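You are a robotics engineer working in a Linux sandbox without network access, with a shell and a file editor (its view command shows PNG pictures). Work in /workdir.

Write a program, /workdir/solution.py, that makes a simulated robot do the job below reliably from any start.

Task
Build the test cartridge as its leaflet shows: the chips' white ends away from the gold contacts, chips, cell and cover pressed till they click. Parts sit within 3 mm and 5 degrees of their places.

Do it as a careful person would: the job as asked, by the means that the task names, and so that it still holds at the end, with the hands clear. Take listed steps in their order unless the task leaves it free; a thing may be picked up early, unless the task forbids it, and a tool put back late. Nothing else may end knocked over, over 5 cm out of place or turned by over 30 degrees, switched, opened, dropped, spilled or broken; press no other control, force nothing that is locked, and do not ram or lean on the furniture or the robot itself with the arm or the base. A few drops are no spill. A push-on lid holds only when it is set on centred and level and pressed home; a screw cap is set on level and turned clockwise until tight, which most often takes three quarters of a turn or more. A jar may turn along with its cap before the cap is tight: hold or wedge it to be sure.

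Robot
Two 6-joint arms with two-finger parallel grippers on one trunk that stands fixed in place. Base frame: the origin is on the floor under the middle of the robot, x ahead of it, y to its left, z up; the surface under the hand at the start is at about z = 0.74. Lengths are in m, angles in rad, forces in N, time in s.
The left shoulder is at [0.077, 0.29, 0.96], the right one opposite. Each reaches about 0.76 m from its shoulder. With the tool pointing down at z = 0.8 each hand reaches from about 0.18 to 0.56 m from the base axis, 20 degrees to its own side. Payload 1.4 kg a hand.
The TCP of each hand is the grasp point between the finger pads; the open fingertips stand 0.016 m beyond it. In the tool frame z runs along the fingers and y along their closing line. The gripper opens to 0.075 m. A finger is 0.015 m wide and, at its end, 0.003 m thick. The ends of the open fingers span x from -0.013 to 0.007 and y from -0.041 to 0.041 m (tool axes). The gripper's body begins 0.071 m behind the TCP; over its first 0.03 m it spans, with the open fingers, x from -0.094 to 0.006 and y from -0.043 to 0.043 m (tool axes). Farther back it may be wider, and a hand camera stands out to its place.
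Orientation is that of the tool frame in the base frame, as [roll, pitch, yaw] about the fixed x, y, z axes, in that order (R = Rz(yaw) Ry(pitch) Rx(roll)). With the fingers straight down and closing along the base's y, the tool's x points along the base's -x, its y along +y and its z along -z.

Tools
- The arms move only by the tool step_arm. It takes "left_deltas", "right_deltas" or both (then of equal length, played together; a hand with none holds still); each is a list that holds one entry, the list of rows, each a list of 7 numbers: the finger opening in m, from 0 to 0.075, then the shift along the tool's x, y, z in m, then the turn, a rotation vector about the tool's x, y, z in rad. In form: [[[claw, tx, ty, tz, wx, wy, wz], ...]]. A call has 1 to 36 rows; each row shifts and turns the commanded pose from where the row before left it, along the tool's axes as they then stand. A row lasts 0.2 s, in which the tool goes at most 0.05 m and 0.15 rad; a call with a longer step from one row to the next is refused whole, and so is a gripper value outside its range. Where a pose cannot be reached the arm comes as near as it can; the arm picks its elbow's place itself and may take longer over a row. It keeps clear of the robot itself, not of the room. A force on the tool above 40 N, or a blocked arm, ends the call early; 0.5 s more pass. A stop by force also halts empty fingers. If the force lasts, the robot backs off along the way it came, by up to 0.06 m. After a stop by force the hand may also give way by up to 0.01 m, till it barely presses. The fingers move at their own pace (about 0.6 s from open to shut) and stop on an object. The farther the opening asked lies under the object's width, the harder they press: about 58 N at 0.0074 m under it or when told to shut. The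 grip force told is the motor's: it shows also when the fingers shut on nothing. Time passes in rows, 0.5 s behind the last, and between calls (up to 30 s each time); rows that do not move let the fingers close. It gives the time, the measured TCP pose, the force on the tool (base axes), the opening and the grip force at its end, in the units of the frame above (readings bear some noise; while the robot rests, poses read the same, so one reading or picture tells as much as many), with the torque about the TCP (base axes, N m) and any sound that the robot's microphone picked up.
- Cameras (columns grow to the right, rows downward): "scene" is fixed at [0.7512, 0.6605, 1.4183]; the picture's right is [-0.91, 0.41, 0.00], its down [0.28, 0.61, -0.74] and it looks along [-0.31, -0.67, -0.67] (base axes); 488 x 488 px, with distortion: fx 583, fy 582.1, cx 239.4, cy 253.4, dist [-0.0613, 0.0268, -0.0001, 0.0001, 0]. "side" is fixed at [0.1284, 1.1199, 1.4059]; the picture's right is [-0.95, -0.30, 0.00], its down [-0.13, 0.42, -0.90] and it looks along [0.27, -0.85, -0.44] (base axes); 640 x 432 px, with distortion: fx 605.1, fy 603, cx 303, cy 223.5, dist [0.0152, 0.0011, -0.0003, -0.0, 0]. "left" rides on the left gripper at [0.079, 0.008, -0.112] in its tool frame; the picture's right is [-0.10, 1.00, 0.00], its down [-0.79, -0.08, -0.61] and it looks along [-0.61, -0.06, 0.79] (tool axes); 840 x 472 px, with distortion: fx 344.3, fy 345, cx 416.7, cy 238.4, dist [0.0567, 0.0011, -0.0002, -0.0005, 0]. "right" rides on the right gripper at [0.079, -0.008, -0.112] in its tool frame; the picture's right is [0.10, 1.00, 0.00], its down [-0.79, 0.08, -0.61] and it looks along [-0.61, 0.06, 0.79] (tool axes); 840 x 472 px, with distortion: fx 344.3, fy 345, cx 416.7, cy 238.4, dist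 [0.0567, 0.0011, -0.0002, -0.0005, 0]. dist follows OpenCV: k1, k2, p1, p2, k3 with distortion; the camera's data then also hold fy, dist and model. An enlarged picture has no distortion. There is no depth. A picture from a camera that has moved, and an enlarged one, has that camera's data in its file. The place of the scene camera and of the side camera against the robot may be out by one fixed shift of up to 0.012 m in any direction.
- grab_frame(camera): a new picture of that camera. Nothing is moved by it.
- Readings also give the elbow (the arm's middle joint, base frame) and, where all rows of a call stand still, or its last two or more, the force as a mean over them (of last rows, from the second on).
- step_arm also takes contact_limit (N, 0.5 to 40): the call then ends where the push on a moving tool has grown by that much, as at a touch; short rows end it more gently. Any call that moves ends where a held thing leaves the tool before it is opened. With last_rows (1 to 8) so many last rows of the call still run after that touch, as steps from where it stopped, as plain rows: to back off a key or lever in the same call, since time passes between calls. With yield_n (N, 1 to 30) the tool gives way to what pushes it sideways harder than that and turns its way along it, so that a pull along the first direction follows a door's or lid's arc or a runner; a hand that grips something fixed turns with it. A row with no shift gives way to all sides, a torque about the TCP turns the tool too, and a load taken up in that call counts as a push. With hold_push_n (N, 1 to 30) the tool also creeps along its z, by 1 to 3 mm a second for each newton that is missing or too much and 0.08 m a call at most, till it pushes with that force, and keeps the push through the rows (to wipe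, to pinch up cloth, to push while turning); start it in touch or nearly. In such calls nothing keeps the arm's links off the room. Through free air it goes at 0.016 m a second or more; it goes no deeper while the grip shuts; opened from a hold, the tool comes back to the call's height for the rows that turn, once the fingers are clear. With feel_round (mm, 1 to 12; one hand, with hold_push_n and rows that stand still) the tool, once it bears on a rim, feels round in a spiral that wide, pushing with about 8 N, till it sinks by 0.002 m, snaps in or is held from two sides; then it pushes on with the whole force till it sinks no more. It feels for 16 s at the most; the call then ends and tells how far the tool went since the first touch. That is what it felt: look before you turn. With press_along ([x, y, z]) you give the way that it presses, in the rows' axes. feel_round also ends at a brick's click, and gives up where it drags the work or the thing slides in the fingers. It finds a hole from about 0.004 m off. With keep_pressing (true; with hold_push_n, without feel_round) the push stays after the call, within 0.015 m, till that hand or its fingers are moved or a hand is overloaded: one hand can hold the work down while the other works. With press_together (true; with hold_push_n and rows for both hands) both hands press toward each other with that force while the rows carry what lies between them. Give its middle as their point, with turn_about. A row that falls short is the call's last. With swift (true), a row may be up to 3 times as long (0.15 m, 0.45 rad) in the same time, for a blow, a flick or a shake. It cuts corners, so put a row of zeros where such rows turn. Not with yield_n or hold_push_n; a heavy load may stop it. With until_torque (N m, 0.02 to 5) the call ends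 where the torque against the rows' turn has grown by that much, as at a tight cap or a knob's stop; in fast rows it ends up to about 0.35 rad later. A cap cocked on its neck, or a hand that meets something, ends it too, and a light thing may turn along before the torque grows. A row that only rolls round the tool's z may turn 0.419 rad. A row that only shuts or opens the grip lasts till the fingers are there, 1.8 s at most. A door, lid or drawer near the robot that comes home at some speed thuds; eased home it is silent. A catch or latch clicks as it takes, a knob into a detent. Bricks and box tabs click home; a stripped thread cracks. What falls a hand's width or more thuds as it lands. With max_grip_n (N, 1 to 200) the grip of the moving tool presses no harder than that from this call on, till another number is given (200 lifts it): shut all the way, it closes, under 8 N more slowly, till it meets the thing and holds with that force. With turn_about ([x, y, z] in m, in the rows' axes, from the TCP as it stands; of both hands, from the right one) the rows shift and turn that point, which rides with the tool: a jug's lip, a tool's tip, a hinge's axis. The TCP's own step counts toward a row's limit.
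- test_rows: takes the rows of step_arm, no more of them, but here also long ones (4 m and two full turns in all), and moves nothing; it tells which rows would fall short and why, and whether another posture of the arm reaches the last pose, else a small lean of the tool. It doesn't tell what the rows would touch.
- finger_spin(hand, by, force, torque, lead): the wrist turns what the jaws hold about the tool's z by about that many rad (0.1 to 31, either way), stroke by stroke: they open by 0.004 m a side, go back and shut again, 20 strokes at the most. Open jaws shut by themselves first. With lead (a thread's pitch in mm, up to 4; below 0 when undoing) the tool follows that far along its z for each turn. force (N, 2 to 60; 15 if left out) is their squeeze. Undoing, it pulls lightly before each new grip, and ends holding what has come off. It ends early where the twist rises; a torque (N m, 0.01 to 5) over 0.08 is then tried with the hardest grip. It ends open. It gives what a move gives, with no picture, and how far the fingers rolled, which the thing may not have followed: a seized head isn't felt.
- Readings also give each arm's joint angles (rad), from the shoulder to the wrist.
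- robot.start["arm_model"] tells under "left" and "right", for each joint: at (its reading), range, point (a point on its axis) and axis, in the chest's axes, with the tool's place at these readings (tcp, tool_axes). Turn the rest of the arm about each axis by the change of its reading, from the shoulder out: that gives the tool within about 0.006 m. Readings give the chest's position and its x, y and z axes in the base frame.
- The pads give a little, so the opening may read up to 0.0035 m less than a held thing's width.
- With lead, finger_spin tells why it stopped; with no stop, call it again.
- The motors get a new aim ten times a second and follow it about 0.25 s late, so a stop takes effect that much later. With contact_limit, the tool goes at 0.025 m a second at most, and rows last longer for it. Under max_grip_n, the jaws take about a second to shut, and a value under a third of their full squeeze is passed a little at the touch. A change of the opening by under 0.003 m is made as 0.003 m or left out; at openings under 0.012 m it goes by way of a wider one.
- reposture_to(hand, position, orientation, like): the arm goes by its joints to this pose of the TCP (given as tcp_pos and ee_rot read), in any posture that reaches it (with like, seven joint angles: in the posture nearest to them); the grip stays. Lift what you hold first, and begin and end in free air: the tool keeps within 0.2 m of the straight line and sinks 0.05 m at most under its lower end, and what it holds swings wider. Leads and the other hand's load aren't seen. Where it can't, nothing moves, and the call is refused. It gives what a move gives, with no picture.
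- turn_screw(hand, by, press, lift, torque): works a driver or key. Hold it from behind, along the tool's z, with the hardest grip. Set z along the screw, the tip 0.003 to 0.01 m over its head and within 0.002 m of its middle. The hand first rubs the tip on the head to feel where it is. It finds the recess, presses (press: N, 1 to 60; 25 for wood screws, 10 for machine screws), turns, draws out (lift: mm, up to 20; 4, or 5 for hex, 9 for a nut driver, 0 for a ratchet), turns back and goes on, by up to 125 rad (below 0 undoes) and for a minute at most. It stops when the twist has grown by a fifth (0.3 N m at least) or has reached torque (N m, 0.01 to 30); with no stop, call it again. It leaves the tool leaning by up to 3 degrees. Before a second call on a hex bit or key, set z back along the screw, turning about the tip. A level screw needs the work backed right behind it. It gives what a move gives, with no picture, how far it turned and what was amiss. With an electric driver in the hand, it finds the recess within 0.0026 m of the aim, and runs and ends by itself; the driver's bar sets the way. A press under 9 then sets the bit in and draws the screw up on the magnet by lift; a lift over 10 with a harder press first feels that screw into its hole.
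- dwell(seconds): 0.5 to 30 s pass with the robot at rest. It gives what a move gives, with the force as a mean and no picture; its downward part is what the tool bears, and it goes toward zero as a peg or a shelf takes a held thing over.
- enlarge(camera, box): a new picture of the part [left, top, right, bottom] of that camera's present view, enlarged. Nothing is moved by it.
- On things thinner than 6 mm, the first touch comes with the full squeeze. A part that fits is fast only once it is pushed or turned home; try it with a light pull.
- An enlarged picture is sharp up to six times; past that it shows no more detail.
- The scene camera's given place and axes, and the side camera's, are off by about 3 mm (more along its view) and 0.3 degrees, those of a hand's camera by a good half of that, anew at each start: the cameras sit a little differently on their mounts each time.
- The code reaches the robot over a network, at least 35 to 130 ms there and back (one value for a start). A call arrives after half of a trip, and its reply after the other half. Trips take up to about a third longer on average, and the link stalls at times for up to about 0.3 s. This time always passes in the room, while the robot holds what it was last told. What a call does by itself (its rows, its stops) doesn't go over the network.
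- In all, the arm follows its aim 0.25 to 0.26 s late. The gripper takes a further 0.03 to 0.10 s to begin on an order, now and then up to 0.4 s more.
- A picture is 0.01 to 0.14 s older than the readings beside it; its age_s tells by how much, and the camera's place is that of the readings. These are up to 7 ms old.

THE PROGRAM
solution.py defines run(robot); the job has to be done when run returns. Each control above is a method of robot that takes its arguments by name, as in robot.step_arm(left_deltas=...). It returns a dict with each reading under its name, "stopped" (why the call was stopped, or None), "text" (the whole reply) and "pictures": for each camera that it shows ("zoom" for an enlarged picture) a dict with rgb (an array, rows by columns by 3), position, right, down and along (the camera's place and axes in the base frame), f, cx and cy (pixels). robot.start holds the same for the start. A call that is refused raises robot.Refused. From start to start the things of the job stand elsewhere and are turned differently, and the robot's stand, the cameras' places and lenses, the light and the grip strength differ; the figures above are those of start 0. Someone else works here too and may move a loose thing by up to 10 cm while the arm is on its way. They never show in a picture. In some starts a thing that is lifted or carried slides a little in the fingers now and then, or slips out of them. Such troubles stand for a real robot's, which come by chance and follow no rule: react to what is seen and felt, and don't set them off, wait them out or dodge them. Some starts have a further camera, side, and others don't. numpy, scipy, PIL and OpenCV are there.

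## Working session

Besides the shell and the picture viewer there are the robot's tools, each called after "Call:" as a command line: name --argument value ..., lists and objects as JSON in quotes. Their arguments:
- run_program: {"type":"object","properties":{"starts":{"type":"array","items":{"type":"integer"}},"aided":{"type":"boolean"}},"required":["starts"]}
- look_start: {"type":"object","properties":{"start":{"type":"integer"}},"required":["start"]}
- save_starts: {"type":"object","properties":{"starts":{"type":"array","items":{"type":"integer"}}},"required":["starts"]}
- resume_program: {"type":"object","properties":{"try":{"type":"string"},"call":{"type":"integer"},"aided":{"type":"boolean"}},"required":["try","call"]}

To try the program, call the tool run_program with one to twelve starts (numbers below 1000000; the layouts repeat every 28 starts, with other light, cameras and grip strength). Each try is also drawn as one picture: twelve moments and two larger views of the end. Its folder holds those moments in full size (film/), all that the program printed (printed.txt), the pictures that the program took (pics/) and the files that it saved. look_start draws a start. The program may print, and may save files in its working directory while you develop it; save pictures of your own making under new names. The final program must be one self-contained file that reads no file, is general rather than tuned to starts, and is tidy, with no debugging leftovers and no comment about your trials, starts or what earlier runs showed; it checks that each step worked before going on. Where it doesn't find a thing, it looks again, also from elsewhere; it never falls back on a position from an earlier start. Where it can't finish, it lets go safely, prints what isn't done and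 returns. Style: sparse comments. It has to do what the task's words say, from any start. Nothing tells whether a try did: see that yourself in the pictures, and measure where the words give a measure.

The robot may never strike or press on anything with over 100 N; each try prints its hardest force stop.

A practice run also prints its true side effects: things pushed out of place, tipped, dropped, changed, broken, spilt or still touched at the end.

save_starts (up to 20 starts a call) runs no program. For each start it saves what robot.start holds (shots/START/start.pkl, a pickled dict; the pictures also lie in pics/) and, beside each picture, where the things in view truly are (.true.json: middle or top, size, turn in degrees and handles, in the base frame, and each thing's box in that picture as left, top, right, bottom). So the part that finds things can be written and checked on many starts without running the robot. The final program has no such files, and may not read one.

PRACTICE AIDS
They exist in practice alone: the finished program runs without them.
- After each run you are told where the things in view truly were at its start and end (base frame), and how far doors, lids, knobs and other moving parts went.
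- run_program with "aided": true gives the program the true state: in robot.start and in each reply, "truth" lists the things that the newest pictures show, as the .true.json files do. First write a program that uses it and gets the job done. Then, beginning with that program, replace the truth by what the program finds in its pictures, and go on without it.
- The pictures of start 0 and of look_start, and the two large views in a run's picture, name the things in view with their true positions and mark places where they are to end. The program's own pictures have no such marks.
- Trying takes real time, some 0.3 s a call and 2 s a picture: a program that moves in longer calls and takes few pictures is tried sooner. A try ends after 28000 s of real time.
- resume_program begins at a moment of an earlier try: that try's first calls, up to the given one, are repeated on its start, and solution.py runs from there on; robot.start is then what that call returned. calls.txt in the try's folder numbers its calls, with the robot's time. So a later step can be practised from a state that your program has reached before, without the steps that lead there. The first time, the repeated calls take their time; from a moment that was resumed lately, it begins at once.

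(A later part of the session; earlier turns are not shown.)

```bash
cd /workdir && cat src/f_plan.py
```

```text
# ---------------------------------------------------------------- choosing grips and places

def shortfall(value, wanted):
    return np.maximum(wanted - value, 0)


def cheapest(costs, count):
    order = np.argsort(costs)[:count]
    return order[np.isfinite(costs[order])]


def crowding(room):
    return np.where(room > -3, 0.25 * shortfall(room, 4) + 3 * shortfall(room, 1.5), np.inf)


def viewpoint(spot, distance):
    """The hand and the tool pose that show a spot best, well clear of the fingers."""
    back = shift(*-(EYE + distance * np.array([-0.37, 0, 0.93])))
    options = [(8 * shortfall(ease(hand, T), 0.3) + abs(lean - 5) / 30 + abs(yaw) / 60
                + 0.01 * shortfall(side * T[1, 3], 50) + 0.05 * shortfall(T[0, 3], 250), hand, T)
               for hand, side in HANDS.items() for yaw in range(-45, 46, 15)
               for lean in range(-15, 36, 5) for T in [tool_pose(spot, yaw, lean) @ back]]
    return min(options, key=lambda option: option[0])[1:]


class Planner:
    SPARE_TO_TAKE, SPARE_TO_LEAVE = 10, 5.5  # how much wider than the part the fingers open
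    REGRIP, HANDOVER = 3, 6

    def __init__(self, scene):
        self.scene = scene

    def reach_cost(self, hand, tools):
        """How awkward it is for a hand to work from above at tool poses; infinite if it can't."""
        arm = self.scene.arms[hand]
        room = np.minimum(arm.ease(tools), arm.ease(shift(z=25) @ tools))
        down, view = -tools[..., 2, 2], tools[..., 2, :3] @ EYE / norm(EYE)
        cost = (10 * shortfall(room, 0.25) + 30 * shortfall(room, 0.13) + 2 * (1 - down)
                + 6 * shortfall(view, 0.55))
        return np.where((room > 0.003) & (down > 0.62), cost, np.inf)

    def work_cost(self, hand, tools, widths, spare, solids, own=()):
        """reach_cost, plus a cost for coming near things with the fingers open or shut."""
        cost = self.reach_cost(hand, tools)
        ok = np.flatnonzero(np.isfinite(cost))
        wide, shut = (hand_points(tools[ok], widths[ok] + extra) for extra in (spare, 0))
        room = np.minimum(clearance(wide, solids), clearance(shut, solids))
        room = np.minimum(room, 2 * clearance(wide, own))
        P = apply(inv(self.scene.kit), wide)
        near_leaflet = (P[..., 0] - LEAFLET_FOOT - 0.5 * (P[..., 2] - TABLE)).max(-1)
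        cost[ok] += crowding(room) + 0.12 * np.maximum(near_leaflet, 0)
        return cost

    def grip_cost(self, hand, part, T, spare, grips=None):
        """The cost of holding the part at T: with each grip of its kind, or as it is held now."""
        kind = part.kind
        grips, widths = grips or (kind.grips, kind.widths)
        return self.work_cost(hand, T @ grips, widths, spare, self.scene.solids(part),
                              solids_at(T, kind.boxes))

    def seat_cost(self, hand, part, grips=None):
        """The cost of pushing the part home with each grip, or of setting it on with these."""
        kind = part.kind
        T = self.scene.seat(kind) @ shift(z=kind.proud * (1 if grips else 0.5))
        grips = grips or (kind.holds, kind.widths)
        askew = (T @ grips[0])[:, :2] @ WRIST - T[:2, 3]
        return (self.grip_cost(hand, part, T, self.SPARE_TO_LEAVE, grips)
                + bool(kind.presses) * (np.linalg.norm(askew, axis=1) / 75) ** 2)

    @staticmethod
    def present_grip(part):
        return inv(part.held)[None], np.array([part.arm.width() + 1])

    def free_places(self, part, rest=np.eye(4)):
        """Poses in which the part would lie on the mat or the table with room all round."""
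        kit, kind = self.scene.kit, part.kind
        places = np.array([kit @ shift(x, y) @ turn(z=yaw) for x in range(-215, 70, 35)
                           for y in range(-245, 246, 35) for yaw in range(0, 360, 15)])
        x0, x1, y0, y1 = kind.bounds[:4] + [-17, 17, -17, 17]
        room = lattice((x0, x1, y0, y1, 2, 13), 13)
        P = np.swapaxes(places[:, :3, :3] @ room.T + places[:, :3, 3:], 1, 2)
        ground = self.scene.ground(P)
        places[:, 2, 3] = ground[:, 0]
        P[..., 2] += ground - kit[2, 3]
        ok = (np.ptp(ground, axis=1) == 0) & (P[..., 0].min(1) > 250)
        ok &= apply(inv(kit), P)[..., 0].max(1) < LEAFLET_FOOT
        places = places[ok][clearance(P[ok], self.scene.solids(part)) > 0]
        return places @ shift(z=-apply(rest, kind.corners)[:, 2].min()) @ rest

    def on_flat(self, hand, places, grips, widths):
        """For each place and grip: the cost of holding the part there on bare ground."""
        room = 2.5 * hand_points(grips, widths)[..., 2].min(-1)
        return self.reach_cost(hand, places[:, None] @ grips) + crowding(room)

    def onward(self, part, places, at_seat):
        """For each place: the cost of taking the part from there to its seat."""
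        kind, best = part.kind, np.full(len(places), np.inf)
        for hand in HANDS:
            k = cheapest(at_seat[hand] + kind.costs, 40)
            costs = self.on_flat(hand, places, kind.grips[k], kind.widths[k])
            costs = costs + at_seat[hand][k] + kind.costs[k]
            best = np.minimum(best, costs.min(1, initial=np.inf))
        return best

    def pick(self, part):
        """For each hand, the cost of each grip on the part as it lies, with all that follows."""
        kind = part.kind
        at_seat = {hand: self.seat_cost(hand, part) for hand in HANDS}
        height = self.scene.height(kind, part.T)
        T = shift(z=-height * (height < 3 and abs(part.T[2, 2]) > 0.99)) @ part.T
        here = {hand: self.grip_cost(hand, part, T, self.SPARE_TO_TAKE) + kind.costs
                for hand in HANDS}
        from_below = kind.grips[:, 2, 2]
        passing = self.HANDOVER + 15 * shortfall(from_below, 0.4)
        total = {hand: here[hand] + np.where(from_below > -0.3, passing, at_seat[hand])
                 for hand in HANDS}
        if min(total[hand].min() for hand in HANDS) > self.REGRIP:
            places = self.free_places(part)
            onward = self.onward(part, places, at_seat)
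            for hand in HANDS:
                k = cheapest(here[hand], 80)
                costs = self.on_flat(hand, places, kind.holds[k], kind.widths[k]) + onward[:, None]
                detour = here[hand][k] + self.REGRIP + costs.min(0, initial=np.inf)
                total[hand][k] = np.minimum(total[hand][k], detour)
        return total

    def place_to_lay(self, part, rest=None):
        """The cost and the place to lay the held part: upright for a better grip, or in a rest."""
        hand, grip = part.arm.hand, self.present_grip(part)
        lying = np.eye(4) if rest is None else rest
        tips = hand_points(lying @ grip[0][0], grip[1][0])[:, 2].min()
        drop = shortfall(tips, apply(lying, part.kind.corners)[:, 2].min() + 0.6)
        places = shift(z=drop) @ self.free_places(part, lying)
        costs = self.reach_cost(hand, places @ grip[0][0]) + (drop if drop < 5 else np.inf)
        costs += np.linalg.norm(places[:, :2, 3] - part.T[:2, 3], axis=1) / 400
        if rest is None:
            costs += self.onward(part, places, {h: self.seat_cost(h, part) for h in HANDS})
        options = [(costs[k] - self.reach_cost(hand, places[k] @ grip[0][0])
                    + self.grip_cost(hand, part, places[k], self.SPARE_TO_LEAVE, grip)[0],
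                    places[k]) for k in cheapest(costs, 15)]
        return min(options, key=lambda option: option[0], default=(np.inf, None))

    def place_to_leave(self, part):
        """The cost and the place to set the held part down, as flat as the grip allows."""
        rests = [turn(x=roll) for roll in (0, 180)]
        rests += [pose((tool_pose((0, 0, 0), 0, lean) @ part.held)[:3, :3])
                  for lean in (-25, 5, 35)]
        options = [(cost + 25 * norm(rest[:2, 2]), place)
                   for rest in rests for cost, place in [self.place_to_lay(part, rest)]]
        return min(options, key=lambda option: option[0])

    def press(self, part, last):
        """The hand, pose and opening at which both fingertips bear on the seated part.

        The wrist is soft, so the push runs along the line from it to the fingertips.
        """
        kind = part.kind
        top = self.scene.seat(kind) @ shift(z=kind.top)
        stances = [(top @ turn(z=yaw + flip) @ tip, width)
                   for yaw, width in kind.presses for flip in (0, 180) for tip in TIPS]
        tools, widths = map(np.array, zip(*stances))
        askew = tools[:, :2, :] @ WRIST - top[:2, 3]
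        tools[:, :2, 3] += 0.04 * askew
        change = np.linalg.norm(tools[:, :3, :3] - last.T[:3, :3], axis=(1, 2))
        costs = {hand: self.work_cost(hand, tools, widths, 0, self.scene.solids(part))
                 + (np.linalg.norm(askew, axis=1) / 35) ** 2
                 + (0.4 * change if hand == last.hand else 1.5) for hand in HANDS}
        hand = min(costs, key=lambda h: costs[h].min())
        return hand, tools[costs[hand].argmin()], widths[costs[hand].argmin()]

    def sweep(self, part):
        """The hand, first pose and shift with which shut fingers push the part into the open."""
        corners, middle = apply(part.T, part.kind.corners), part.middle()
        solids, body = self.scene.solids(part), lattice(part.kind.bounds, 8)
        tips = np.array([turn(z=yaw) @ tip for yaw in range(-60, 61, 30) for tip in TIPS[7::3]])
        low, options = corners[:, 2].min(), [(np.inf, None, None, None)]
        levels, shut = np.arange(low + 2.5, corners[:, 2].max() - 2, 2.5), np.zeros(len(tips))
        for angle, level in itertools.product(range(0, 360, 30), levels):
            way = turn(z=angle)[:3, 0]
            behind = ((middle - corners) @ way).max() + 8
            goal = apply(shift(*(behind + 6) * way + [0, 0, 5]) @ part.T, body)
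            there = (shortfall(clearance(goal, solids), 12) + abs(goal[:, 0].mean() - 400) / 50
                     + (level - low) / 3)
            stroke = (behind + 12) * way
            tools = shift(*(middle - behind * way)[:2], level) @ tips
            for hand in HANDS:
                costs = np.max([self.work_cost(hand, shift(*s * stroke) @ tools, shut, 0, solids)
                                for s in np.linspace(0, 1, 4)], 0)
                options.append((costs.min() + there, hand, tools[costs.argmin()], stroke))
        return min(options, key=lambda option: option[0])[1:]

    def hold_down(self, part, hand):
        """A pose in which that hand's shut fingertips bear on the mat, near the held part."""
        kit, holder = self.scene.kit, part.arm
        tools = np.array([kit @ shift(x, y) @ turn(z=yaw) @ tip
                          for x in range(-90, 91, 15) for y in range(-255, 256, 15)
                          for yaw in range(-90, 91, 30) for tip in TIPS[7::2]])
        way = tools[:, :3, 3] - part.middle()
        tools = tools[(HANDS[hand] * way[:, 1] > 50) & (np.linalg.norm(way, axis=1) < 320)]
        costs = np.linalg.norm(tools[:, :3, 3] - part.middle(), axis=1) / 30
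        costs += self.reach_cost(hand, tools)
        costs += (np.linalg.norm(tools[:, :2] @ WRIST - tools[:, :2, 3], axis=1) / 50) ** 2
        busy = np.vstack([hand_points(holder.T, holder.width()), apply(holder.T, CAMERA_ROOM)])
        busy, solids = cKDTree(np.vstack([busy, busy + [0, 0, 30]])), self.scene.solids()
        but_mat = solids[:1] + solids[2:]
        for k in cheapest(costs, None):
            P = np.vstack([hand_points(tools[k], 0), apply(tools[k], CAMERA_ROOM)])
            if busy.query(P)[0].min() > 42 and clearance(P + [0, 0, 8], but_mat) > 8:
                return tools[k]

    def taking_grips(self, part, taker):
        """For each grip: the cost for the other hand to take the held part so and go on with it."""
        kind, (giving, width) = part.kind, self.present_grip(part)
        costs = kind.costs + 4 * shortfall(-kind.holds[:, 2, 2], 0.95)
        if kind is not UNREAD_CHIP:
            costs += np.minimum(self.seat_cost(taker, part), self.REGRIP)
        opposite = kind.holds[:, :3, 2] @ giving[0, :3, 2] < -0.2
        costs[~opposite | (kind.holds[:, 2, 2] > -0.8)] = np.inf
        giver, own = cKDTree(hand_points(giving[0], width[0])), solids_at(np.eye(4), kind.boxes)
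        for k in np.flatnonzero(np.isfinite(costs)):
            P = hand_points(kind.holds[k], kind.widths[k] + np.array([0, self.SPARE_TO_TAKE]))
            room = giver.query(P.reshape(-1, 3), distance_upper_bound=20)[0].min()
            costs[k] += crowding(min(room, 20) - 4.5) + crowding(2 * clearance(P[1], own))
        return costs

    def posture_cost(self, hand, tools, middles):
        """How awkward tool poses are for a hand that meets the other one at middles."""
        arm = self.scene.arms[hand]
        room = np.minimum(arm.ease(tools), arm.ease(tools @ shift(z=-70)))
        wrist = tools[..., :3, :] @ WRIST
        ok = (room > 0.12) & (HANDS[hand] * (wrist - middles)[..., 1] > 70)
        cost = np.where(ok, 8 * shortfall(room, 0.35), np.inf)
        P = hand_points(tools[ok], np.full(ok.sum(), 50))[:, ::3]
        clear = (P[..., 2].min(1) > self.scene.kit[2, 3] + 38) & (P[..., 0].min(1) > 200)
        cost[ok] += np.where(clear, 0, np.inf)
        return cost

    def meeting(self, part, taker):
        """A pose for the held part in the air, and the grip with which the other hand takes it."""
        kind, level = part.kind, self.scene.kit[2, 3]
        grip_costs = self.taking_grips(part, taker)
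        turns = np.array([pose(R) for R in Rotation.random(2500, random_state=0).as_matrix()])
        poses = np.concatenate([shift(x, y, level + z) @ turns @ shift(*-kind.middle)
                                for x in (320, 370) for y in (-50, 0, 50) for z in (60, 85, 110)])
        middles = poses[:, :3, :] @ np.r_[kind.middle, 1]
        costs = self.posture_cost(part.arm.hand, poses @ inv(part.held), middles)
        costs += middles[:, 2] / 50
        costs += 0.3 * np.linalg.norm(poses[:, :3, :3] - part.T[:3, :3], axis=(1, 2))
        near = np.flatnonzero(np.isfinite(costs))
        options = [(np.inf, None, None)]
        for k in cheapest(grip_costs, None):
            if grip_costs[k] + costs.min() > min(option[0] for option in options) - 1:
                break
            taking = self.posture_cost(taker, poses[near] @ kind.holds[k], middles[near])
            total = costs[near] + taking
            options += [(total[i] + grip_costs[k], poses[near[i]], k) for i in cheapest(total, 1)]
        return min(options, key=lambda option: option[0])[1:]
```

```bash
cd /workdir && cat src/d_arm.py
```

```text
# ---------------------------------------------------------------- the robot

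class Trouble(Exception):
    """A step did not work; the build recovers and tries again."""


class Link:
    """The robot's controls and its latest readings."""

    def __init__(self, robot):
        self.robot, self.readings, self.clicks = robot, dict(robot.start), 0

    def call(self, control, **arguments):
        try:
            reply = getattr(self.robot, control)(**arguments)
        except self.robot.Refused as refusal:
            raise Trouble(refusal) from refusal
        self.readings.update(reply)
        self.clicks += bool(re.search("heard:.*(snap|click)", reply["text"]))
        return reply


class Camera:
    def __init__(self, link, name):
        self.link, self.name = link, name
        self.lens = link.robot.start["pictures"][name]
        self.first = Picture.of(self.lens)

    def shoot(self, T, focus=None):
        """A picture from pose T: all of the view, or enlarged round the points in focus."""
        if focus is None:
            shot = self.link.call("grab_frame", camera=self.name)["pictures"][self.name]
        else:
            C = apply(inv(T), focus)
            xy = (C[:, :2] / np.maximum(C[:, 2:], 20)).clip(-1.5, 1.5)
            if self.lens.get("dist") is not None:
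                xy *= 1 + self.lens["dist"][0] * (xy ** 2).sum(1, keepdims=True)
            uv = xy * self.lens["f"] + [self.lens["cx"], self.lens["cy"]]
            size = np.array([self.first.w, self.first.h])
            half = size / 2 * np.clip((np.ptp(uv, axis=0) / size).max(), 1 / 6, 0.99)
            middle = ((uv.min(0) + uv.max(0)) / 2).clip(half, size - half)
            box = np.r_[middle - half, middle + half].round(1).tolist()
            shot = self.link.call("enlarge", camera=self.name, box=box)["pictures"]["zoom"]
        pic = Picture.of(shot)
        pic.T, pic.camera = T, self.name
        return pic


class ArmError:
    """A Gaussian process over the arm's postures for how far the tool is from its reading."""

    PLAY = 0.12

    def __init__(self, hand):
        self.hand, self.sightings = hand, []

    def features(self, T):
        q = joints_for(self.hand, T)
        if np.isnan(q).any():
            to_shoulder = [60, 300 * HANDS[self.hand], 960] - T[:3, 3]
            q = joints_for(self.hand, shift(*0.1 * to_shoulder) @ T)
        q = np.nan_to_num(q)
        _, points, axes = forward(self.hand, q)
        J = np.c_[np.cross(axes, T[:3, 3] - points) * DEG, axes].T
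        lever = np.linalg.norm(T[:2, 3] - points[:, :2], axis=1) / 400
        tool = np.kron(np.diag([2.0, 2.0]), T[:3, :3])
        frame = np.diag([8, 8, 4, 0.3, 0.3, 0.6])
        frame[:2, 5] = np.array([-T[1, 3], T[0, 3] - 500]) * 0.6 * DEG
        return q, J, np.c_[0.7 * J, 0.7 * (J * lever)[:, 1:4], tool, frame]

    @staticmethod
    def kernel(a, b):
        near = np.exp(-0.5 * ((a[0] - b[0]) ** 2).sum() / 0.7 ** 2)
        return a[2] @ b[2].T + near * 0.25 ** 2 * a[1] @ b[1].T

    def learn(self, read, true, cov):
        f, error = self.features(read), gap(read, true)
        noise = cov + self.PLAY ** 2 * f[1] @ f[1].T + variance(0.2, 0.2, 0.05, 0.05)
        kept = [s for s in self.sightings for apart in [norm(s[0][0] - f[0])]
                if (apart > 0.08 or np.trace(s[2]) < 0.5 * np.trace(noise))
                and norm((s[1] - error) * [1, 1, 1, 3, 3, 3]) < 7 + 30 * apart]
        self.sightings = kept[-29:] + [(f, error, noise)]
        self.inverse = np.linalg.inv(np.block([
            [self.kernel(a[0], b[0]) + a[2] * (a is b) for b in self.sightings]
            for a in self.sightings]))

    def at(self, T):
        """The error to expect at the reading T, and its covariance."""
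        f = self.features(T)
        cov = self.kernel(f, f) + self.PLAY ** 2 * f[1] @ f[1].T
        if not self.sightings:
            return np.zeros(6), cov
        K = np.hstack([self.kernel(f, s[0]) for s in self.sightings])
        gain = K @ self.inverse
        return gain @ np.concatenate([s[1] for s in self.sightings]), cov - gain @ K.T


class Arm:
    """T is where the tool truly is, as far as known; aim is the pose last commanded."""

    SETTLING = 0.007  # rad a row: how fast the links take up a change in their errors

    def __init__(self, link, hand):
        self.link, self.hand = link, hand
        self.camera, self.error = Camera(link, hand), ArmError(hand)
        self.aim = self.T = self.read()
        self.claw = self.width()
        self.mount = inv(self.T) @ self.camera.first.T
        self.drift = np.zeros(6)  # the error to expect over the kit
        self.cut_short = self.adrift = False  # a move cut short leaves the robot's own aim in doubt

    def reading(self, name):
        return self.link.readings[f"{self.hand}_{name}"]

    def read(self):
        R = Rotation.from_euler("xyz", self.reading("ee_rot")).as_matrix()
        return pose(R, np.array(self.reading("tcp_pos")) * 1000)

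    def width(self):
        return self.reading("gripper_width") * 1000

    def lift_force(self):
        return self.reading("wrist_force")[2]

    def shoot(self, focus=None):
        return self.camera.shoot(self.T @ self.mount, focus)

    def calibrate(self):
        """Finds how the camera sits on the hand from the fingertips in its picture."""
        pic = self.camera.shoot(self.mount, lattice((-8, 8, -48, 48, -20, 20), 100))
        fit = fit_pose([pic], finger_bodies(np.eye(4), self.width(), 1), np.eye(4),
                       variance(1.6, 1.6, 0.1, 0.1), [], (5, 2, 1, 0.5))
        if fit.sure():
            self.mount = inv(fit.T) @ self.mount

    def ease(self, T):
        true = shift(*-self.drift[:3]) @ T
        return np.minimum(ease(self.hand, true), ease(self.hand, swivelled(true, -self.drift[3:])))

    def inward(self):
        """The level direction from the tool to the shoulder."""
        way = np.r_[[60, 300 * HANDS[self.hand]] - self.T[:2, 3], 0]
        return way / norm(way)

    def downward(self, spot):
        """The way to command for a push straight down on a spot.

        Under load the soft arm lets the fingertips run outward and away from the wrist.
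        """
        aside = 0.25 * self.inward()[:2] + ((self.T @ WRIST)[:2] - spot[:2]) / 120
        return np.r_[aside * min(1, 0.6 / norm(aside)), -1]

    def doubt(self):
        return self.error.at(self.read())[1]

    def seen_at(self, T, cov):
        self.error.learn(self.read(), T, cov)
        self.T = T
        self.drift = self.error.at(tool_pose((500, 100 * HANDS[self.hand], 800), 0, 20))[0]

    def reading_for(self, T):
        return nudged(T, -self.error.at(nudged(T, -self.error.at(T)[0]))[0])

    def follow(self, path, claw=None, **options):
        """Moves through true poses, one a row."""
        self.claw = self.claw if claw is None else claw
        first, last = gap(self.T, self.aim), gap(path[-1], self.reading_for(path[-1]))
        aims = [nudged(T, first + (last - first) * (k + 1) / len(path)) for k, T in enumerate(path)]
        return self.command(aims, **options)

    def settle(self, aim, back):
        """Comes to an aim slowly and always from one side, so that the joints' play repeats."""
        start = shift(*back) @ aim
        aside = shift(*4 * np.cross(self.inward(), [0, 0, 1]) + [0, 0, 3]) @ start
        rise = [shift(*back) @ self.aim] if gap(self.aim, start)[:3] @ back > 0 else []
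        approach = between(aside, start, 2, 5) + between(start, aim, 2.4, 5)
        return self.command([*rise, aside, *approach])

    def push(self, d, steps=1, **options):
        aims = [shift(*np.multiply(d, (k + 1) / steps)) @ self.aim for k in range(steps)]
        return self.command(aims, **options)

    def bear(self, way, force, steps):
        """Pushes harder step by step, till the force is reached or something clicks."""
        clicks, rest = self.link.clicks, self.lift_force()
        for step in steps:
            stopped = self.push(step * way, 2)["stopped"]
            if stopped or self.link.clicks > clicks or self.lift_force() - rest > force:
                break

    def rows_to(self, aims):
        """Rows through the aims, slower where a stretched arm's errors change fast."""
        poses, rows, owed = np.array([self.aim, *aims]), [], 0
        true, read = (joints_for(self.hand, T) for T in (swivelled(poses, self.drift[3:]), poses))
        changes = np.abs(np.diff(true - read, axis=0)).max(1) / self.SETTLING
        for target, change in zip(aims, np.nan_to_num(changes, nan=4).clip(0, 12)):
            steps = between(self.aim, target, 48, 8.3, max(1, int(owed + change - 2)))
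            owed = max(0, owed + change - len(steps))
            for T in steps:
                d = inv(self.aim) @ T
                step = np.r_[(d[:3, 3] / 1000).round(4), rotvec(d).round(3)]
                rows.append([round(float(np.clip(self.claw, 0, 75)) / 1000, 4), *step.tolist()])
                self.aim = self.aim @ pose(rot(step[3:]), step[:3] * 1000)
        return rows

    def command(self, aims, **options):
        rows, before = self.rows_to(aims), self.read()
        play = gap(before, self.T) - self.error.at(before)[0]
        for k in range(0, len(rows), 36):
            deltas = {f"{self.hand}_deltas": [rows[k:k + 36]]}
            reply = self.link.call("step_arm", **deltas, **options)
            self.cut_short = bool(reply["stopped"]) or "out of reach" in reply["text"]
            if self.cut_short:
                self.aim, self.adrift = self.read(), True
                break
        play *= np.exp(-(norm(gap(before, self.read())[:3]) / 25) ** 2)
        self.T = nudged(self.read(), self.error.at(self.read())[0] + play)
        return reply

    def restate_aim(self):
        """In free air: makes the robot's aim the same as ours again."""
        angles = Rotation.from_matrix(self.aim[:3, :3]).as_euler("xyz")
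        with contextlib.suppress(Trouble):
            self.link.call("reposture_to", hand=self.hand, like=self.reading("joint angles"),
                           position=(self.aim[:3, 3] / 1000).tolist(), orientation=angles.tolist())
            self.T, self.adrift = nudged(self.read(), self.error.at(self.read())[0]), False

    def go(self, T, claw=None, step=25, **options):
        return self.follow(between(self.T, T, step, 7), claw, **options)

    def grip(self, claw, **options):
        self.claw = claw
        return self.command([self.aim], **options)
```

```bash
cd /workdir && cat src/g_build.py
```

```text
# ---------------------------------------------------------------- building

class Builder:
    # Looked at in turn, these spots show all of the bench that is within reach.
    SPOTS = [(510, 140), (510, -130), (600, 260), (380, 30), (600, -120), (430, 380), (420, -330),
             (600, 400), (600, 50), (330, 250)]
    GRIP_FORCE, FIRM_GRIP = 25, 45
    PRESS_FORCES = (22, 26, 32)
    COVER_FORCE = 2  # pushed harder in the grip, the cover would tip the cartridge in its jig

    def __init__(self, robot):
        self.link = Link(robot)
        self.scene = Scene(self.link)
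        self.plan = Planner(self.scene)
        self.arms, self.parked, self.lost_at = self.scene.arms, set(), []

    # ---- moving

    def other(self, arm):
        return next(a for a in self.arms.values() if a is not arm)

    def load(self, arm):
        return next((p for p in self.scene.parts if p.arm is arm), None)

    def check(self, arm, reply):
        part = self.load(arm)
        if part and arm.width() < 3:
            raise Trouble(f"the {part.kind.name} slipped out of the fingers")
        if reply["stopped"]:
            raise Trouble(reply["stopped"])

    def raised(self, arm, T):
        """T, or so much higher that the gripper and its load pass over everything."""
        P, part = hand_points(T, arm.width()), self.load(arm)
        if part:
            P = np.vstack([P, apply(T @ part.held, part.kind.corners)])
        return shift(z=max(0, Scene.TABLE_HEIGHT + 46 - P[:, 2].min())) @ T

    def travel(self, arm, T, claw=None):
        """Goes to T, by way of an easy posture if the direct way is barred."""
        self.parked.discard(arm)
        self.check(arm, arm.follow(self.route(arm, T), claw))
        if arm.cut_short and norm(gap(arm.T, T)) > 20:
            for goal in (tool_pose((330, 300 * HANDS[arm.hand], 900)), T):
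                self.check(arm, arm.follow(self.route(arm, goal)))
        if arm.adrift or norm(gap(arm.aim, arm.read())[:3]) > 14:
            arm.restate_aim()

    def route(self, arm, T):
        """Up, across by the joints so that the wrist turns the way it can, and down."""
        start, end = self.raised(arm, arm.T), self.raised(arm, T)
        q0, q1 = joints_for(arm.hand, start), joints_for(arm.hand, end)
        step = 30 if self.load(arm) else 42
        if np.isnan(q0 + q1).any():
            across = between(start, end, step, 7)
        else:
            rows = np.ceil(1.3 * max(norm(gap(start, end)[:3]) / step, norm(q1 - q0) / 0.14)) + 1
            share = (1 - np.cos(np.linspace(0, np.pi, int(rows) + 1)[1:])) / 2
            share = 0.5 * share + 0.5 * np.arange(1, rows + 1) / rows
            across = [self.raised(arm, forward(arm.hand, q0 + (q1 - q0) * s)[0]) for s in share]
        return between(arm.T, start, 20, 7) + across + between(end, T, 20, 7)

    def park(self, arm):
        if arm not in self.parked:
            self.travel(arm, tool_pose((280, 410 * HANDS[arm.hand], 950)))
            self.parked.add(arm)

    def take_turn(self, hand):
        self.park(self.other(self.arms[hand]))
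        return self.arms[hand]

    def home(self, arm, now, target, marks, back, tolerance, observe):
        """Corrects the arm until the marks of the pose now() lie on those of target().

        Gives how far it is still out along back, the way it came from.
        """
        aim = shift(z=0.8) @ arm.reading_for(target() @ inv(now()) @ arm.T)
        for attempt in range(16):
            self.check(arm, arm.settle(aim, 7 * back))
            observe()
            off = apply(now(), marks) - apply(target(), marks)
            along = off @ back
            aside = np.linalg.norm(off - np.outer(along, back), axis=1).max()
            allowed = tolerance * min(1 + 0.1 * attempt, 2.1)
            if aside < allowed and abs(along.mean()) < 3 and np.ptp(along) < 1.8:
                return along.mean()
            gain = max(0.45, 0.7 ** attempt)
            aim = nudged(now(), gain * gap(now(), target())) @ inv(now()) @ arm.aim
        raise Trouble("the hand does not come to its place")

    # ---- looking

    def prepare(self):
        for arm in self.arms.values():
            self.park(arm)
            arm.calibrate()
        self.scene.find_kit()
        for spot in self.SPOTS:
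            if self.scene.kit is None:
                arm = self.view(spot, 400)
                self.scene.find_kit(arm.shoot())
        if self.scene.kit is None:
            raise Trouble("the kit is not to be seen")
        self.orient()

    def orient(self):
        """Each arm learns its error afresh from afar, where no foam block passes for another."""
        for arm in self.arms.values():
            arm.error.sightings.clear()
        for spot in reversed(self.SPOTS[:2]):
            self.scene.locate(self.view(spot, 460))

    def view(self, spot, distance):
        hand, T = viewpoint((*spot[:2], Scene.TABLE_HEIGHT), distance)
        arm = self.take_turn(hand)
        self.travel(arm, T, 0)
        return arm

    def survey(self, kinds, patience=3):
        """Looks from one place after another until these kinds are found."""
        views = [(spot, 300) for spot in self.lost_at] + [(spot, 460) for spot in self.SPOTS]
        self.lost_at = []
        for spot, distance in views:
            if not self.scene.missing(kinds):
                break
            self.scene.search(self.view(spot, distance), KINDS, patience)

    def forget(self, part):
        self.lost_at.append(part.middle())
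        self.scene.lost[part.kind] = part.T
        self.scene.parts.remove(part)

    def observe(self, arm, part, spread=2, turning=4, at_work=False):
        """A close look at a part and, at_work, at its seat too."""
        also = [Part(part.kind, self.scene.seat(part.kind)).around(10)] if at_work else []
        wider = max(6, 2 * spread)
        for again, margin, doubt in ((False, 2 + 2 * spread, (spread, turning)),
                                     (True, 3 * wider, (wider, 14))):
            if again and (at_work or part.arm is not arm):
                self.scene.locate(arm, 10)
            focus = np.vstack([part.around(margin), *also])
            on_board = part.kind.on is BOARD
            pic = self.scene.look(arm, focus, on_board) if at_work else arm.shoot(focus)
            if (again or pic.anchored or not at_work) and self.scene.find(part, pic, *doubt).sure():
                return pic
        if not part.arm and not part.clicked:
            self.forget(part)
        raise Trouble(f"the {part.kind.name} is not where it was")

    def examine(self, arm, part, spread, at_work=False):
        """A first look from near, which also tells a chip's kind and which way round it lies."""
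        self.scene.locate(arm)
        pic = self.observe(arm, part, spread, 8, at_work)
        if part.kind in CHIPS and facing(part.T, pic) > LEGIBLE:
            self.scene.read(part, pic, 1.2, 3)

    def misfit(self, part):
        """How far the part's corners are from their places: sideways, and its middle in height."""
        seat = self.scene.seat(part.kind)
        off = apply(inv(seat) @ part.T, part.kind.feet) - part.kind.feet
        return np.linalg.norm(off[:, :2], axis=1).max(), off[:, 2].mean(), tilt(inv(seat) @ part.T)

    def perched(self, part):
        """Whether the part is in its place, even if it rocks there on what it has to snap past."""
        aside, high, slant = self.misfit(part)
        if part.kind.presses and part.kind is not UNREAD_CHIP and not part.jammed:
            return aside < 2.2 + slant / 8 and high < part.kind.proud + 5 and slant < 35
        return self.seated(part)

    def entered(self, part):
        aside, high, slant = self.misfit(part)
        return aside < 1.7 and high < (5.9 if part.kind.presses else 4.2) and slant < 18

    def seated(self, part):
        aside, high, slant = self.misfit(part)
        level = -2 < high < 1.1 + 1.5 * part.clicked and slant < 3
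        return part.kind is not UNREAD_CHIP and aside < 2.2 and level

    # ---- handling

    def close_on(self, arm, part, G, width, back):
        """Lines the fingers up with grip G from a little way back, moves in and shuts them."""
        P = hand_points(part.T @ G, width + Planner.SPARE_TO_TAKE)
        clear = (apply(part.T, part.kind.corners) @ back).max() - (P @ back).min() + 3
        solids = self.scene.solids(part)
        heights = clear + np.arange(0, 24, 4)
        hover = next((h for h in heights if clearance(P + h * back, solids) > 5), clear)
        marks = lattice((-6, 6, -width / 2, width / 2, TIP, TIP), 100)
        out = self.home(arm, lambda: arm.T, lambda: shift(*hover * back) @ part.T @ G, marks, back,
                        1.2, lambda: self.observe(arm, part))
        arm.push(-(hover + out) * back, 2)
        for attempt in range(5):
            self.observe(arm, part, 1.2, 3)
            off = gap(arm.T, part.T @ G)[:3]
            deep, near = off @ back, norm(off) < 2.8 + 0.4 * attempt
            if near and -0.9 - 0.1 * attempt < deep < 1.2 + 0.5 * attempt:
                break
            if norm(off) > 7 - attempt or attempt == 4:
                raise Trouble(f"the fingers do not get round the {part.kind.name}")
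            arm.push(0.6 * off + 0.5 * min(deep, 0) * back)
        if not self.shut(arm, width, back):
            raise Trouble(f"the fingers missed the {part.kind.name}")

    def shut(self, arm, width, back):
        """Whether the fingers close to that width.

        Stopped just short, they hold the foam too; shut too far, they were not deep enough.
        """
        for attempt in range(6):
            arm.grip(0, max_grip_n=self.GRIP_FORCE)
            reached = arm.width()
            if min(width - 4.5, 0.83 * width) < reached < width + 0.35:
                return True
            arm.grip(max(width, reached) + 6)
            if reached > width + 2 or reached < width and attempt > 1:
                break
            arm.push((1.5 if reached > width else -2.5) * back)
        return False

    def pick(self, part):
        chosen = None
        for _ in range(4):
            costs = self.plan.pick(part)
            hand = min(costs, key=lambda h: costs[h].min())
            if part.misses > 1 or not np.isfinite(costs[hand].min()):
                self.dislodge(part)
                raise Trouble(f"the {part.kind.name} could not be gripped where it lay")
            if chosen and costs[chosen[0]][chosen[1]] < costs[hand].min() + 1.2:
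                break
            chosen = hand, costs[hand].argmin()
            arm, grip = self.take_turn(hand), chosen[1]
            self.travel(arm, self.raised(arm, shift(z=28) @ part.T @ part.kind.grips[grip]),
                        part.kind.widths[grip] + Planner.SPARE_TO_TAKE)
            self.examine(arm, part, 5)
        G = part.kind.grips[grip]
        back = self.way_up(part.T @ G)
        part.misses += 1
        self.close_on(arm, part, G, part.kind.widths[grip], back)
        part.misses = 0
        part.put(part.T @ G @ inv(part.kind.holds[grip]), arm)
        if part.kind in CHIPS and self.scene.wedged(part):
            self.pull_free(part)
        else:
            self.check(arm, arm.push(16 * back, 2))
        self.observe(arm, part, 2.5, 6)

    def dislodge(self, part):
        """Pushes a part away from what keeps the fingers off it."""
        hand, tool, way = self.plan.sweep(part)
        if hand:
            arm = self.take_turn(hand)
            self.travel(arm, shift(z=35) @ tool, 0)
            self.scene.locate(arm)
            self.observe(arm, part, 5, 8)
            out = self.home(arm, lambda: arm.T, lambda: shift(z=16) @ tool, [[0, 0, TIP]], UP, 1.5,
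                            lambda: self.scene.look(arm))
            arm.push(-(16 + out) * UP, 2)
            arm.push(way, 8)
            part.put(shift(*0.7 * way) @ part.T)
        self.forget(part)

    def pull_free(self, part):
        """Rocks a wedged part out under a light pull while the other hand holds the kit down."""
        arm, holder, free = part.arm, self.other(part.arm), False
        tool = self.plan.hold_down(part, holder.hand)
        if tool is not None:
            self.travel(holder, shift(z=25) @ tool, 0)
            self.scene.locate(holder)
            holder.go(shift(z=3) @ tool)
            holder.bear(holder.downward(tool[:3, 3]), 27, [6] + [3] * 12)
            arm.grip(0, max_grip_n=self.FIRM_GRIP)
            start, rest, low = arm.aim, arm.lift_force(), arm.T[2, 3]
            for _ in range(16):
                rise = 5 * (rest - arm.lift_force() < 10)
                aim = shift(*-rise * arm.downward(part.middle())) @ arm.aim
                stopped = arm.command([nudged(aim, np.r_[0, 0, 0, angle * part.T[:3, 1]])
                                       for angle in (7, 0, -7, 0) * 2])["stopped"]
                free = not stopped and arm.T[2, 3] > low + 14 and rest - arm.lift_force() < 7
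                if stopped or free:
                    break
            if not free:
                arm.command(between(arm.aim, start, 10, 5))
            holder.go(shift(z=25) @ tool, step=10)
            self.park(holder)
        if not free:
            self.let_go(arm, 16 * self.way_up(arm.T))
            raise Trouble(f"the {part.kind.name} sticks in the foam")
        self.scene.follow_kit()

    @staticmethod
    def way_up(tool):
        """Upward, as far as that lies in the plane of the pads."""
        up = UP - tool[2, 1] * tool[:3, 1]
        return up / norm(up)

    def let_go(self, arm, back, spare=Planner.SPARE_TO_LEAVE):
        part = self.load(arm)
        if part:
            part.put(part.T)
        arm.grip(arm.width() + 1 + spare)
        arm.push(back, 2)

    def lay_down(self, part, place):
        arm = part.arm
        self.travel(arm, shift(z=22) @ place @ inv(part.held))
        self.scene.locate(arm)
        self.observe(arm, part, 2.5, 6)
        self.check(arm, arm.go(shift(z=6) @ place @ inv(part.held)))
        self.scene.locate(arm)
        arm.push([0, 0, place[2, 3] - part.T[2, 3] - 2.5], 4)
        self.let_go(arm, 18 * self.way_up(arm.T))
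        part.put(shift(z=place[2, 3] - part.T[2, 3]) @ part.T)
        self.observe(arm, part, 4, 8)

    def hand_over(self, part):
        """Turns a part over by passing it from hand to hand."""
        giver, taker = part.arm, self.other(part.arm)
        place, grip = self.plan.meeting(part, taker.hand)
        if place is None:
            raise Trouble(f"there is no way to turn the {part.kind.name} over")
        G, width = part.kind.holds[grip], part.kind.widths[grip]
        self.travel(giver, place @ inv(part.held))
        self.observe(giver, part, 2.5, 6)
        self.travel(taker, part.T @ G @ shift(z=-75), width + Planner.SPARE_TO_TAKE)
        self.check(taker, taker.go(part.T @ G @ shift(z=-45)))
        self.scene.find_holder(part, self.scene.locate(taker))
        supposed = part.held
        if not any(self.scene.read(part, taker.shoot(part.around(2 * spread)), spread, 8)
                   for spread in (6, 12)):
            raise Trouble(f"the {part.kind.name} cannot be made out in the other hand")
        G = inv(part.held) @ supposed @ G
        self.close_on(taker, part, G, width, -(part.T @ G)[:3, 2])
        part.put(part.T, taker)
        self.let_go(giver, -70 * giver.T[:3, 2], 12)
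        self.park(giver)
        self.observe(taker, part, 3, 8)

    def fetch(self, part):
        """Ends with the part held in a way that suits its seat."""
        for attempt in range(4):
            self.pick(part)
            for turned in (False, True):
                direct = self.plan.seat_cost(part.arm.hand, part, self.plan.present_grip(part))[0]
                if part.unread:
                    direct = np.inf
                if direct < Planner.REGRIP + 1 + 3 * attempt:
                    return
                detour, place = self.plan.place_to_lay(part)
                if direct < detour + Planner.REGRIP + 1:
                    return
                if np.isfinite(detour):
                    self.lay_down(part, place)
                    break
                if turned or part.held[2, 2] < -0.3:
                    raise Trouble(f"the {part.kind.name} is badly held")
                self.hand_over(part)
        raise Trouble(f"no grip on the {part.kind.name} suits its place")

    def insert(self, part):
        arm, kind = part.arm, part.kind
        creep = 0.65 if kind.on is BOARD else 0.3
        tolerance = 0.7 if kind.on is SHELL else 0.5

        def above():
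            return shift(*creep * arm.inward()[:2], kind.hover) @ self.scene.seat(kind)

        def observe(spread=2):
            if not self.observe(arm, part, spread, 2 * spread, True).anchored:
                if kind.on:
                    self.scene.part(kind.on).built = False
                raise Trouble(f"the place for the {kind.name} is not to be seen")

        for _ in range(2):
            self.travel(arm, shift(z=16) @ above() @ inv(part.held))
            if self.scene.locate(arm).anchored or not self.scene.follow_kit():
                break
        observe(3)
        for _ in range(3):
            out = self.home(arm, lambda: part.T, above, kind.feet, UP, tolerance, observe)
            arm.push(-(kind.hover + out - kind.proud + 2.5) * UP, 4)
            observe()
            if self.entered(part):
                clicks = self.link.clicks
                if kind.presses:
                    arm.grip(0, max_grip_n=self.FIRM_GRIP)
                    force = self.COVER_FORCE if kind is COVER else self.PRESS_FORCES[0]
                    self.bear_down(arm, part, force)
                spare = Planner.SPARE_TO_LEAVE * (2 if kind is COVER else 1)
                self.let_go(arm, 16 * self.way_up(arm.T), spare)
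                part.clicked, part.jammed = self.link.clicks > clicks, False
                self.observe(arm, part, 2, 8, True)
                return arm
            self.check(arm, arm.push((kind.hover + 6) * UP, 2))
        raise Trouble(f"the {kind.name} does not go in")

    def bear_down(self, arm, part, force):
        """Pushes a part down and toward the middle of its seat, and eases off again."""
        start, off = arm.aim, gap(self.scene.seat(part.kind), part.T)[:2]
        way = arm.downward(part.middle()) - 0.35 * np.r_[off.clip(-1, 1), 0]
        arm.bear(way, force, [8] + [4] * 6)
        for aim in between(arm.aim, start, 4.5, 5):
            arm.command([aim])
            if arm.lift_force() < 1.5:
                break

    def press(self, part, last):
        """Presses on the part with both fingertips till it clicks."""
        hand, tool, opening = self.plan.press(part, last)
        arm, height = self.take_turn(hand), part.kind.proud + 6
        self.travel(arm, shift(z=height + 10) @ tool, opening)
        self.scene.locate(arm)
        clicks = self.link.clicks
        for force in self.PRESS_FORCES:
            self.home(arm, lambda: arm.T, lambda: shift(z=height) @ tool, [[0, 0, TIP]], UP, 1.0,
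                      lambda: self.scene.look(arm, part.around(14), part.kind.on is BOARD))
            arm.push(-(height - part.kind.proud + 2) * UP, 3)
            self.bear_down(arm, part, force)
            self.check(arm, arm.go(shift(z=height + 12) @ tool))
            part.clicked |= self.link.clicks > clicks
            self.observe(arm, part, 2, 8, True)
            if part.clicked or not self.perched(part):
                return
        part.jammed = self.misfit(part)[1] > 2

    def install(self, part):
        if not part.clicked:
            arm = self.inspect(part) if self.perched(part) else None
            if not self.perched(part):
                self.fetch(part)
                arm = self.insert(part)
            done = part.clicked and self.seated(part)
            if part.kind.presses and self.perched(part) and not done:
                self.press(part, arm)
        if not (part.clicked or self.seated(part)):
            raise Trouble(f"the {part.kind.name} does not sit in its place")
        self.scene.build_in(part)

    def inspect(self, part):
        arm = self.view(part.middle(), 160 + 2 * part.kind.radius)
        self.examine(arm, part, 3, part.kind.on is BOARD)
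        return arm

    def recover(self):
        """Lays down what is still held and lifts both hands clear."""
        for arm in sorted(self.arms.values(), key=lambda a: self.load(a) is not None):
            for _ in range(3):
                try:
                    self.withdraw(arm)
                    break
                except Trouble as trouble:
                    print("Trouble:", trouble)

    def withdraw(self, arm):
        part = self.load(arm)
        if part:
            arm.grip(0)
        if arm not in self.parked:
            arm.push(-25 * arm.T[:3, 2] if arm.T[2, 2] > -0.6 else 20 * self.way_up(arm.T), 2)
        if part and arm.width() < 3:
            self.forget(part)
        elif part:
            self.set_aside(part)
        self.park(arm)

    def set_aside(self, part):
        arm = part.arm
        self.scene.follow_kit()
        cost, place = self.plan.place_to_leave(part)
        if np.isfinite(cost):
            self.travel(arm, shift(z=25) @ place @ inv(part.held))
        arm.push([0, 0, -(part.middle()[2] - Scene.TABLE_HEIGHT + 10)], 20, contact_limit=12)
        self.let_go(arm, 25 * self.way_up(arm.T), 10)
        self.forget(part)

    def next_part(self, kinds):
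        """The part of this step that is easiest to fetch."""
        self.survey(kinds, 5)
        todo = [p for p in self.scene.parts if not p.built
                and (p.kind in kinds or p.kind is UNREAD_CHIP and kinds is BIG_CHIPS)]
        if not todo:
            raise Trouble(f"the {self.scene.missing(kinds)[0].name} is not to be found")
        return todo[0] if len(todo) == 1 else min(todo, key=self.effort)

    def effort(self, part):
        return -1 if self.perched(part) else min(map(np.min, self.plan.pick(part).values()))

    def unbuilt(self, kinds):
        built = self.scene.fastened + [part.kind for part in self.scene.parts if part.built]
        return [kind for kind in kinds if kind not in built]

    def build(self):
        self.prepare()
        self.survey(KINDS)
        troubles = [0] * len(STEPS)
        while self.unbuilt(KINDS):
            step = next(k for k, kinds in enumerate(STEPS) if self.unbuilt(kinds))
            try:
                self.install(self.next_part(STEPS[step]))
            except Trouble as trouble:
                print("Trouble:", trouble)
                troubles[step] += 1
                if troubles[step] > 4 + 2 * len(STEPS[step]):
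                    raise
                self.recover()
                self.scene.follow_kit()
                if troubles[step] % 2 == 0:
                    self.orient()


def run(robot):
    builder = Builder(robot)
    try:
        builder.build()
    except Trouble as trouble:
        print("Giving up:", trouble)
    builder.recover()
    left = ", ".join(kind.name for kind in builder.unbuilt(KINDS))
    print(f"Not fitted: {left}" if left else "The cartridge is built.")
```

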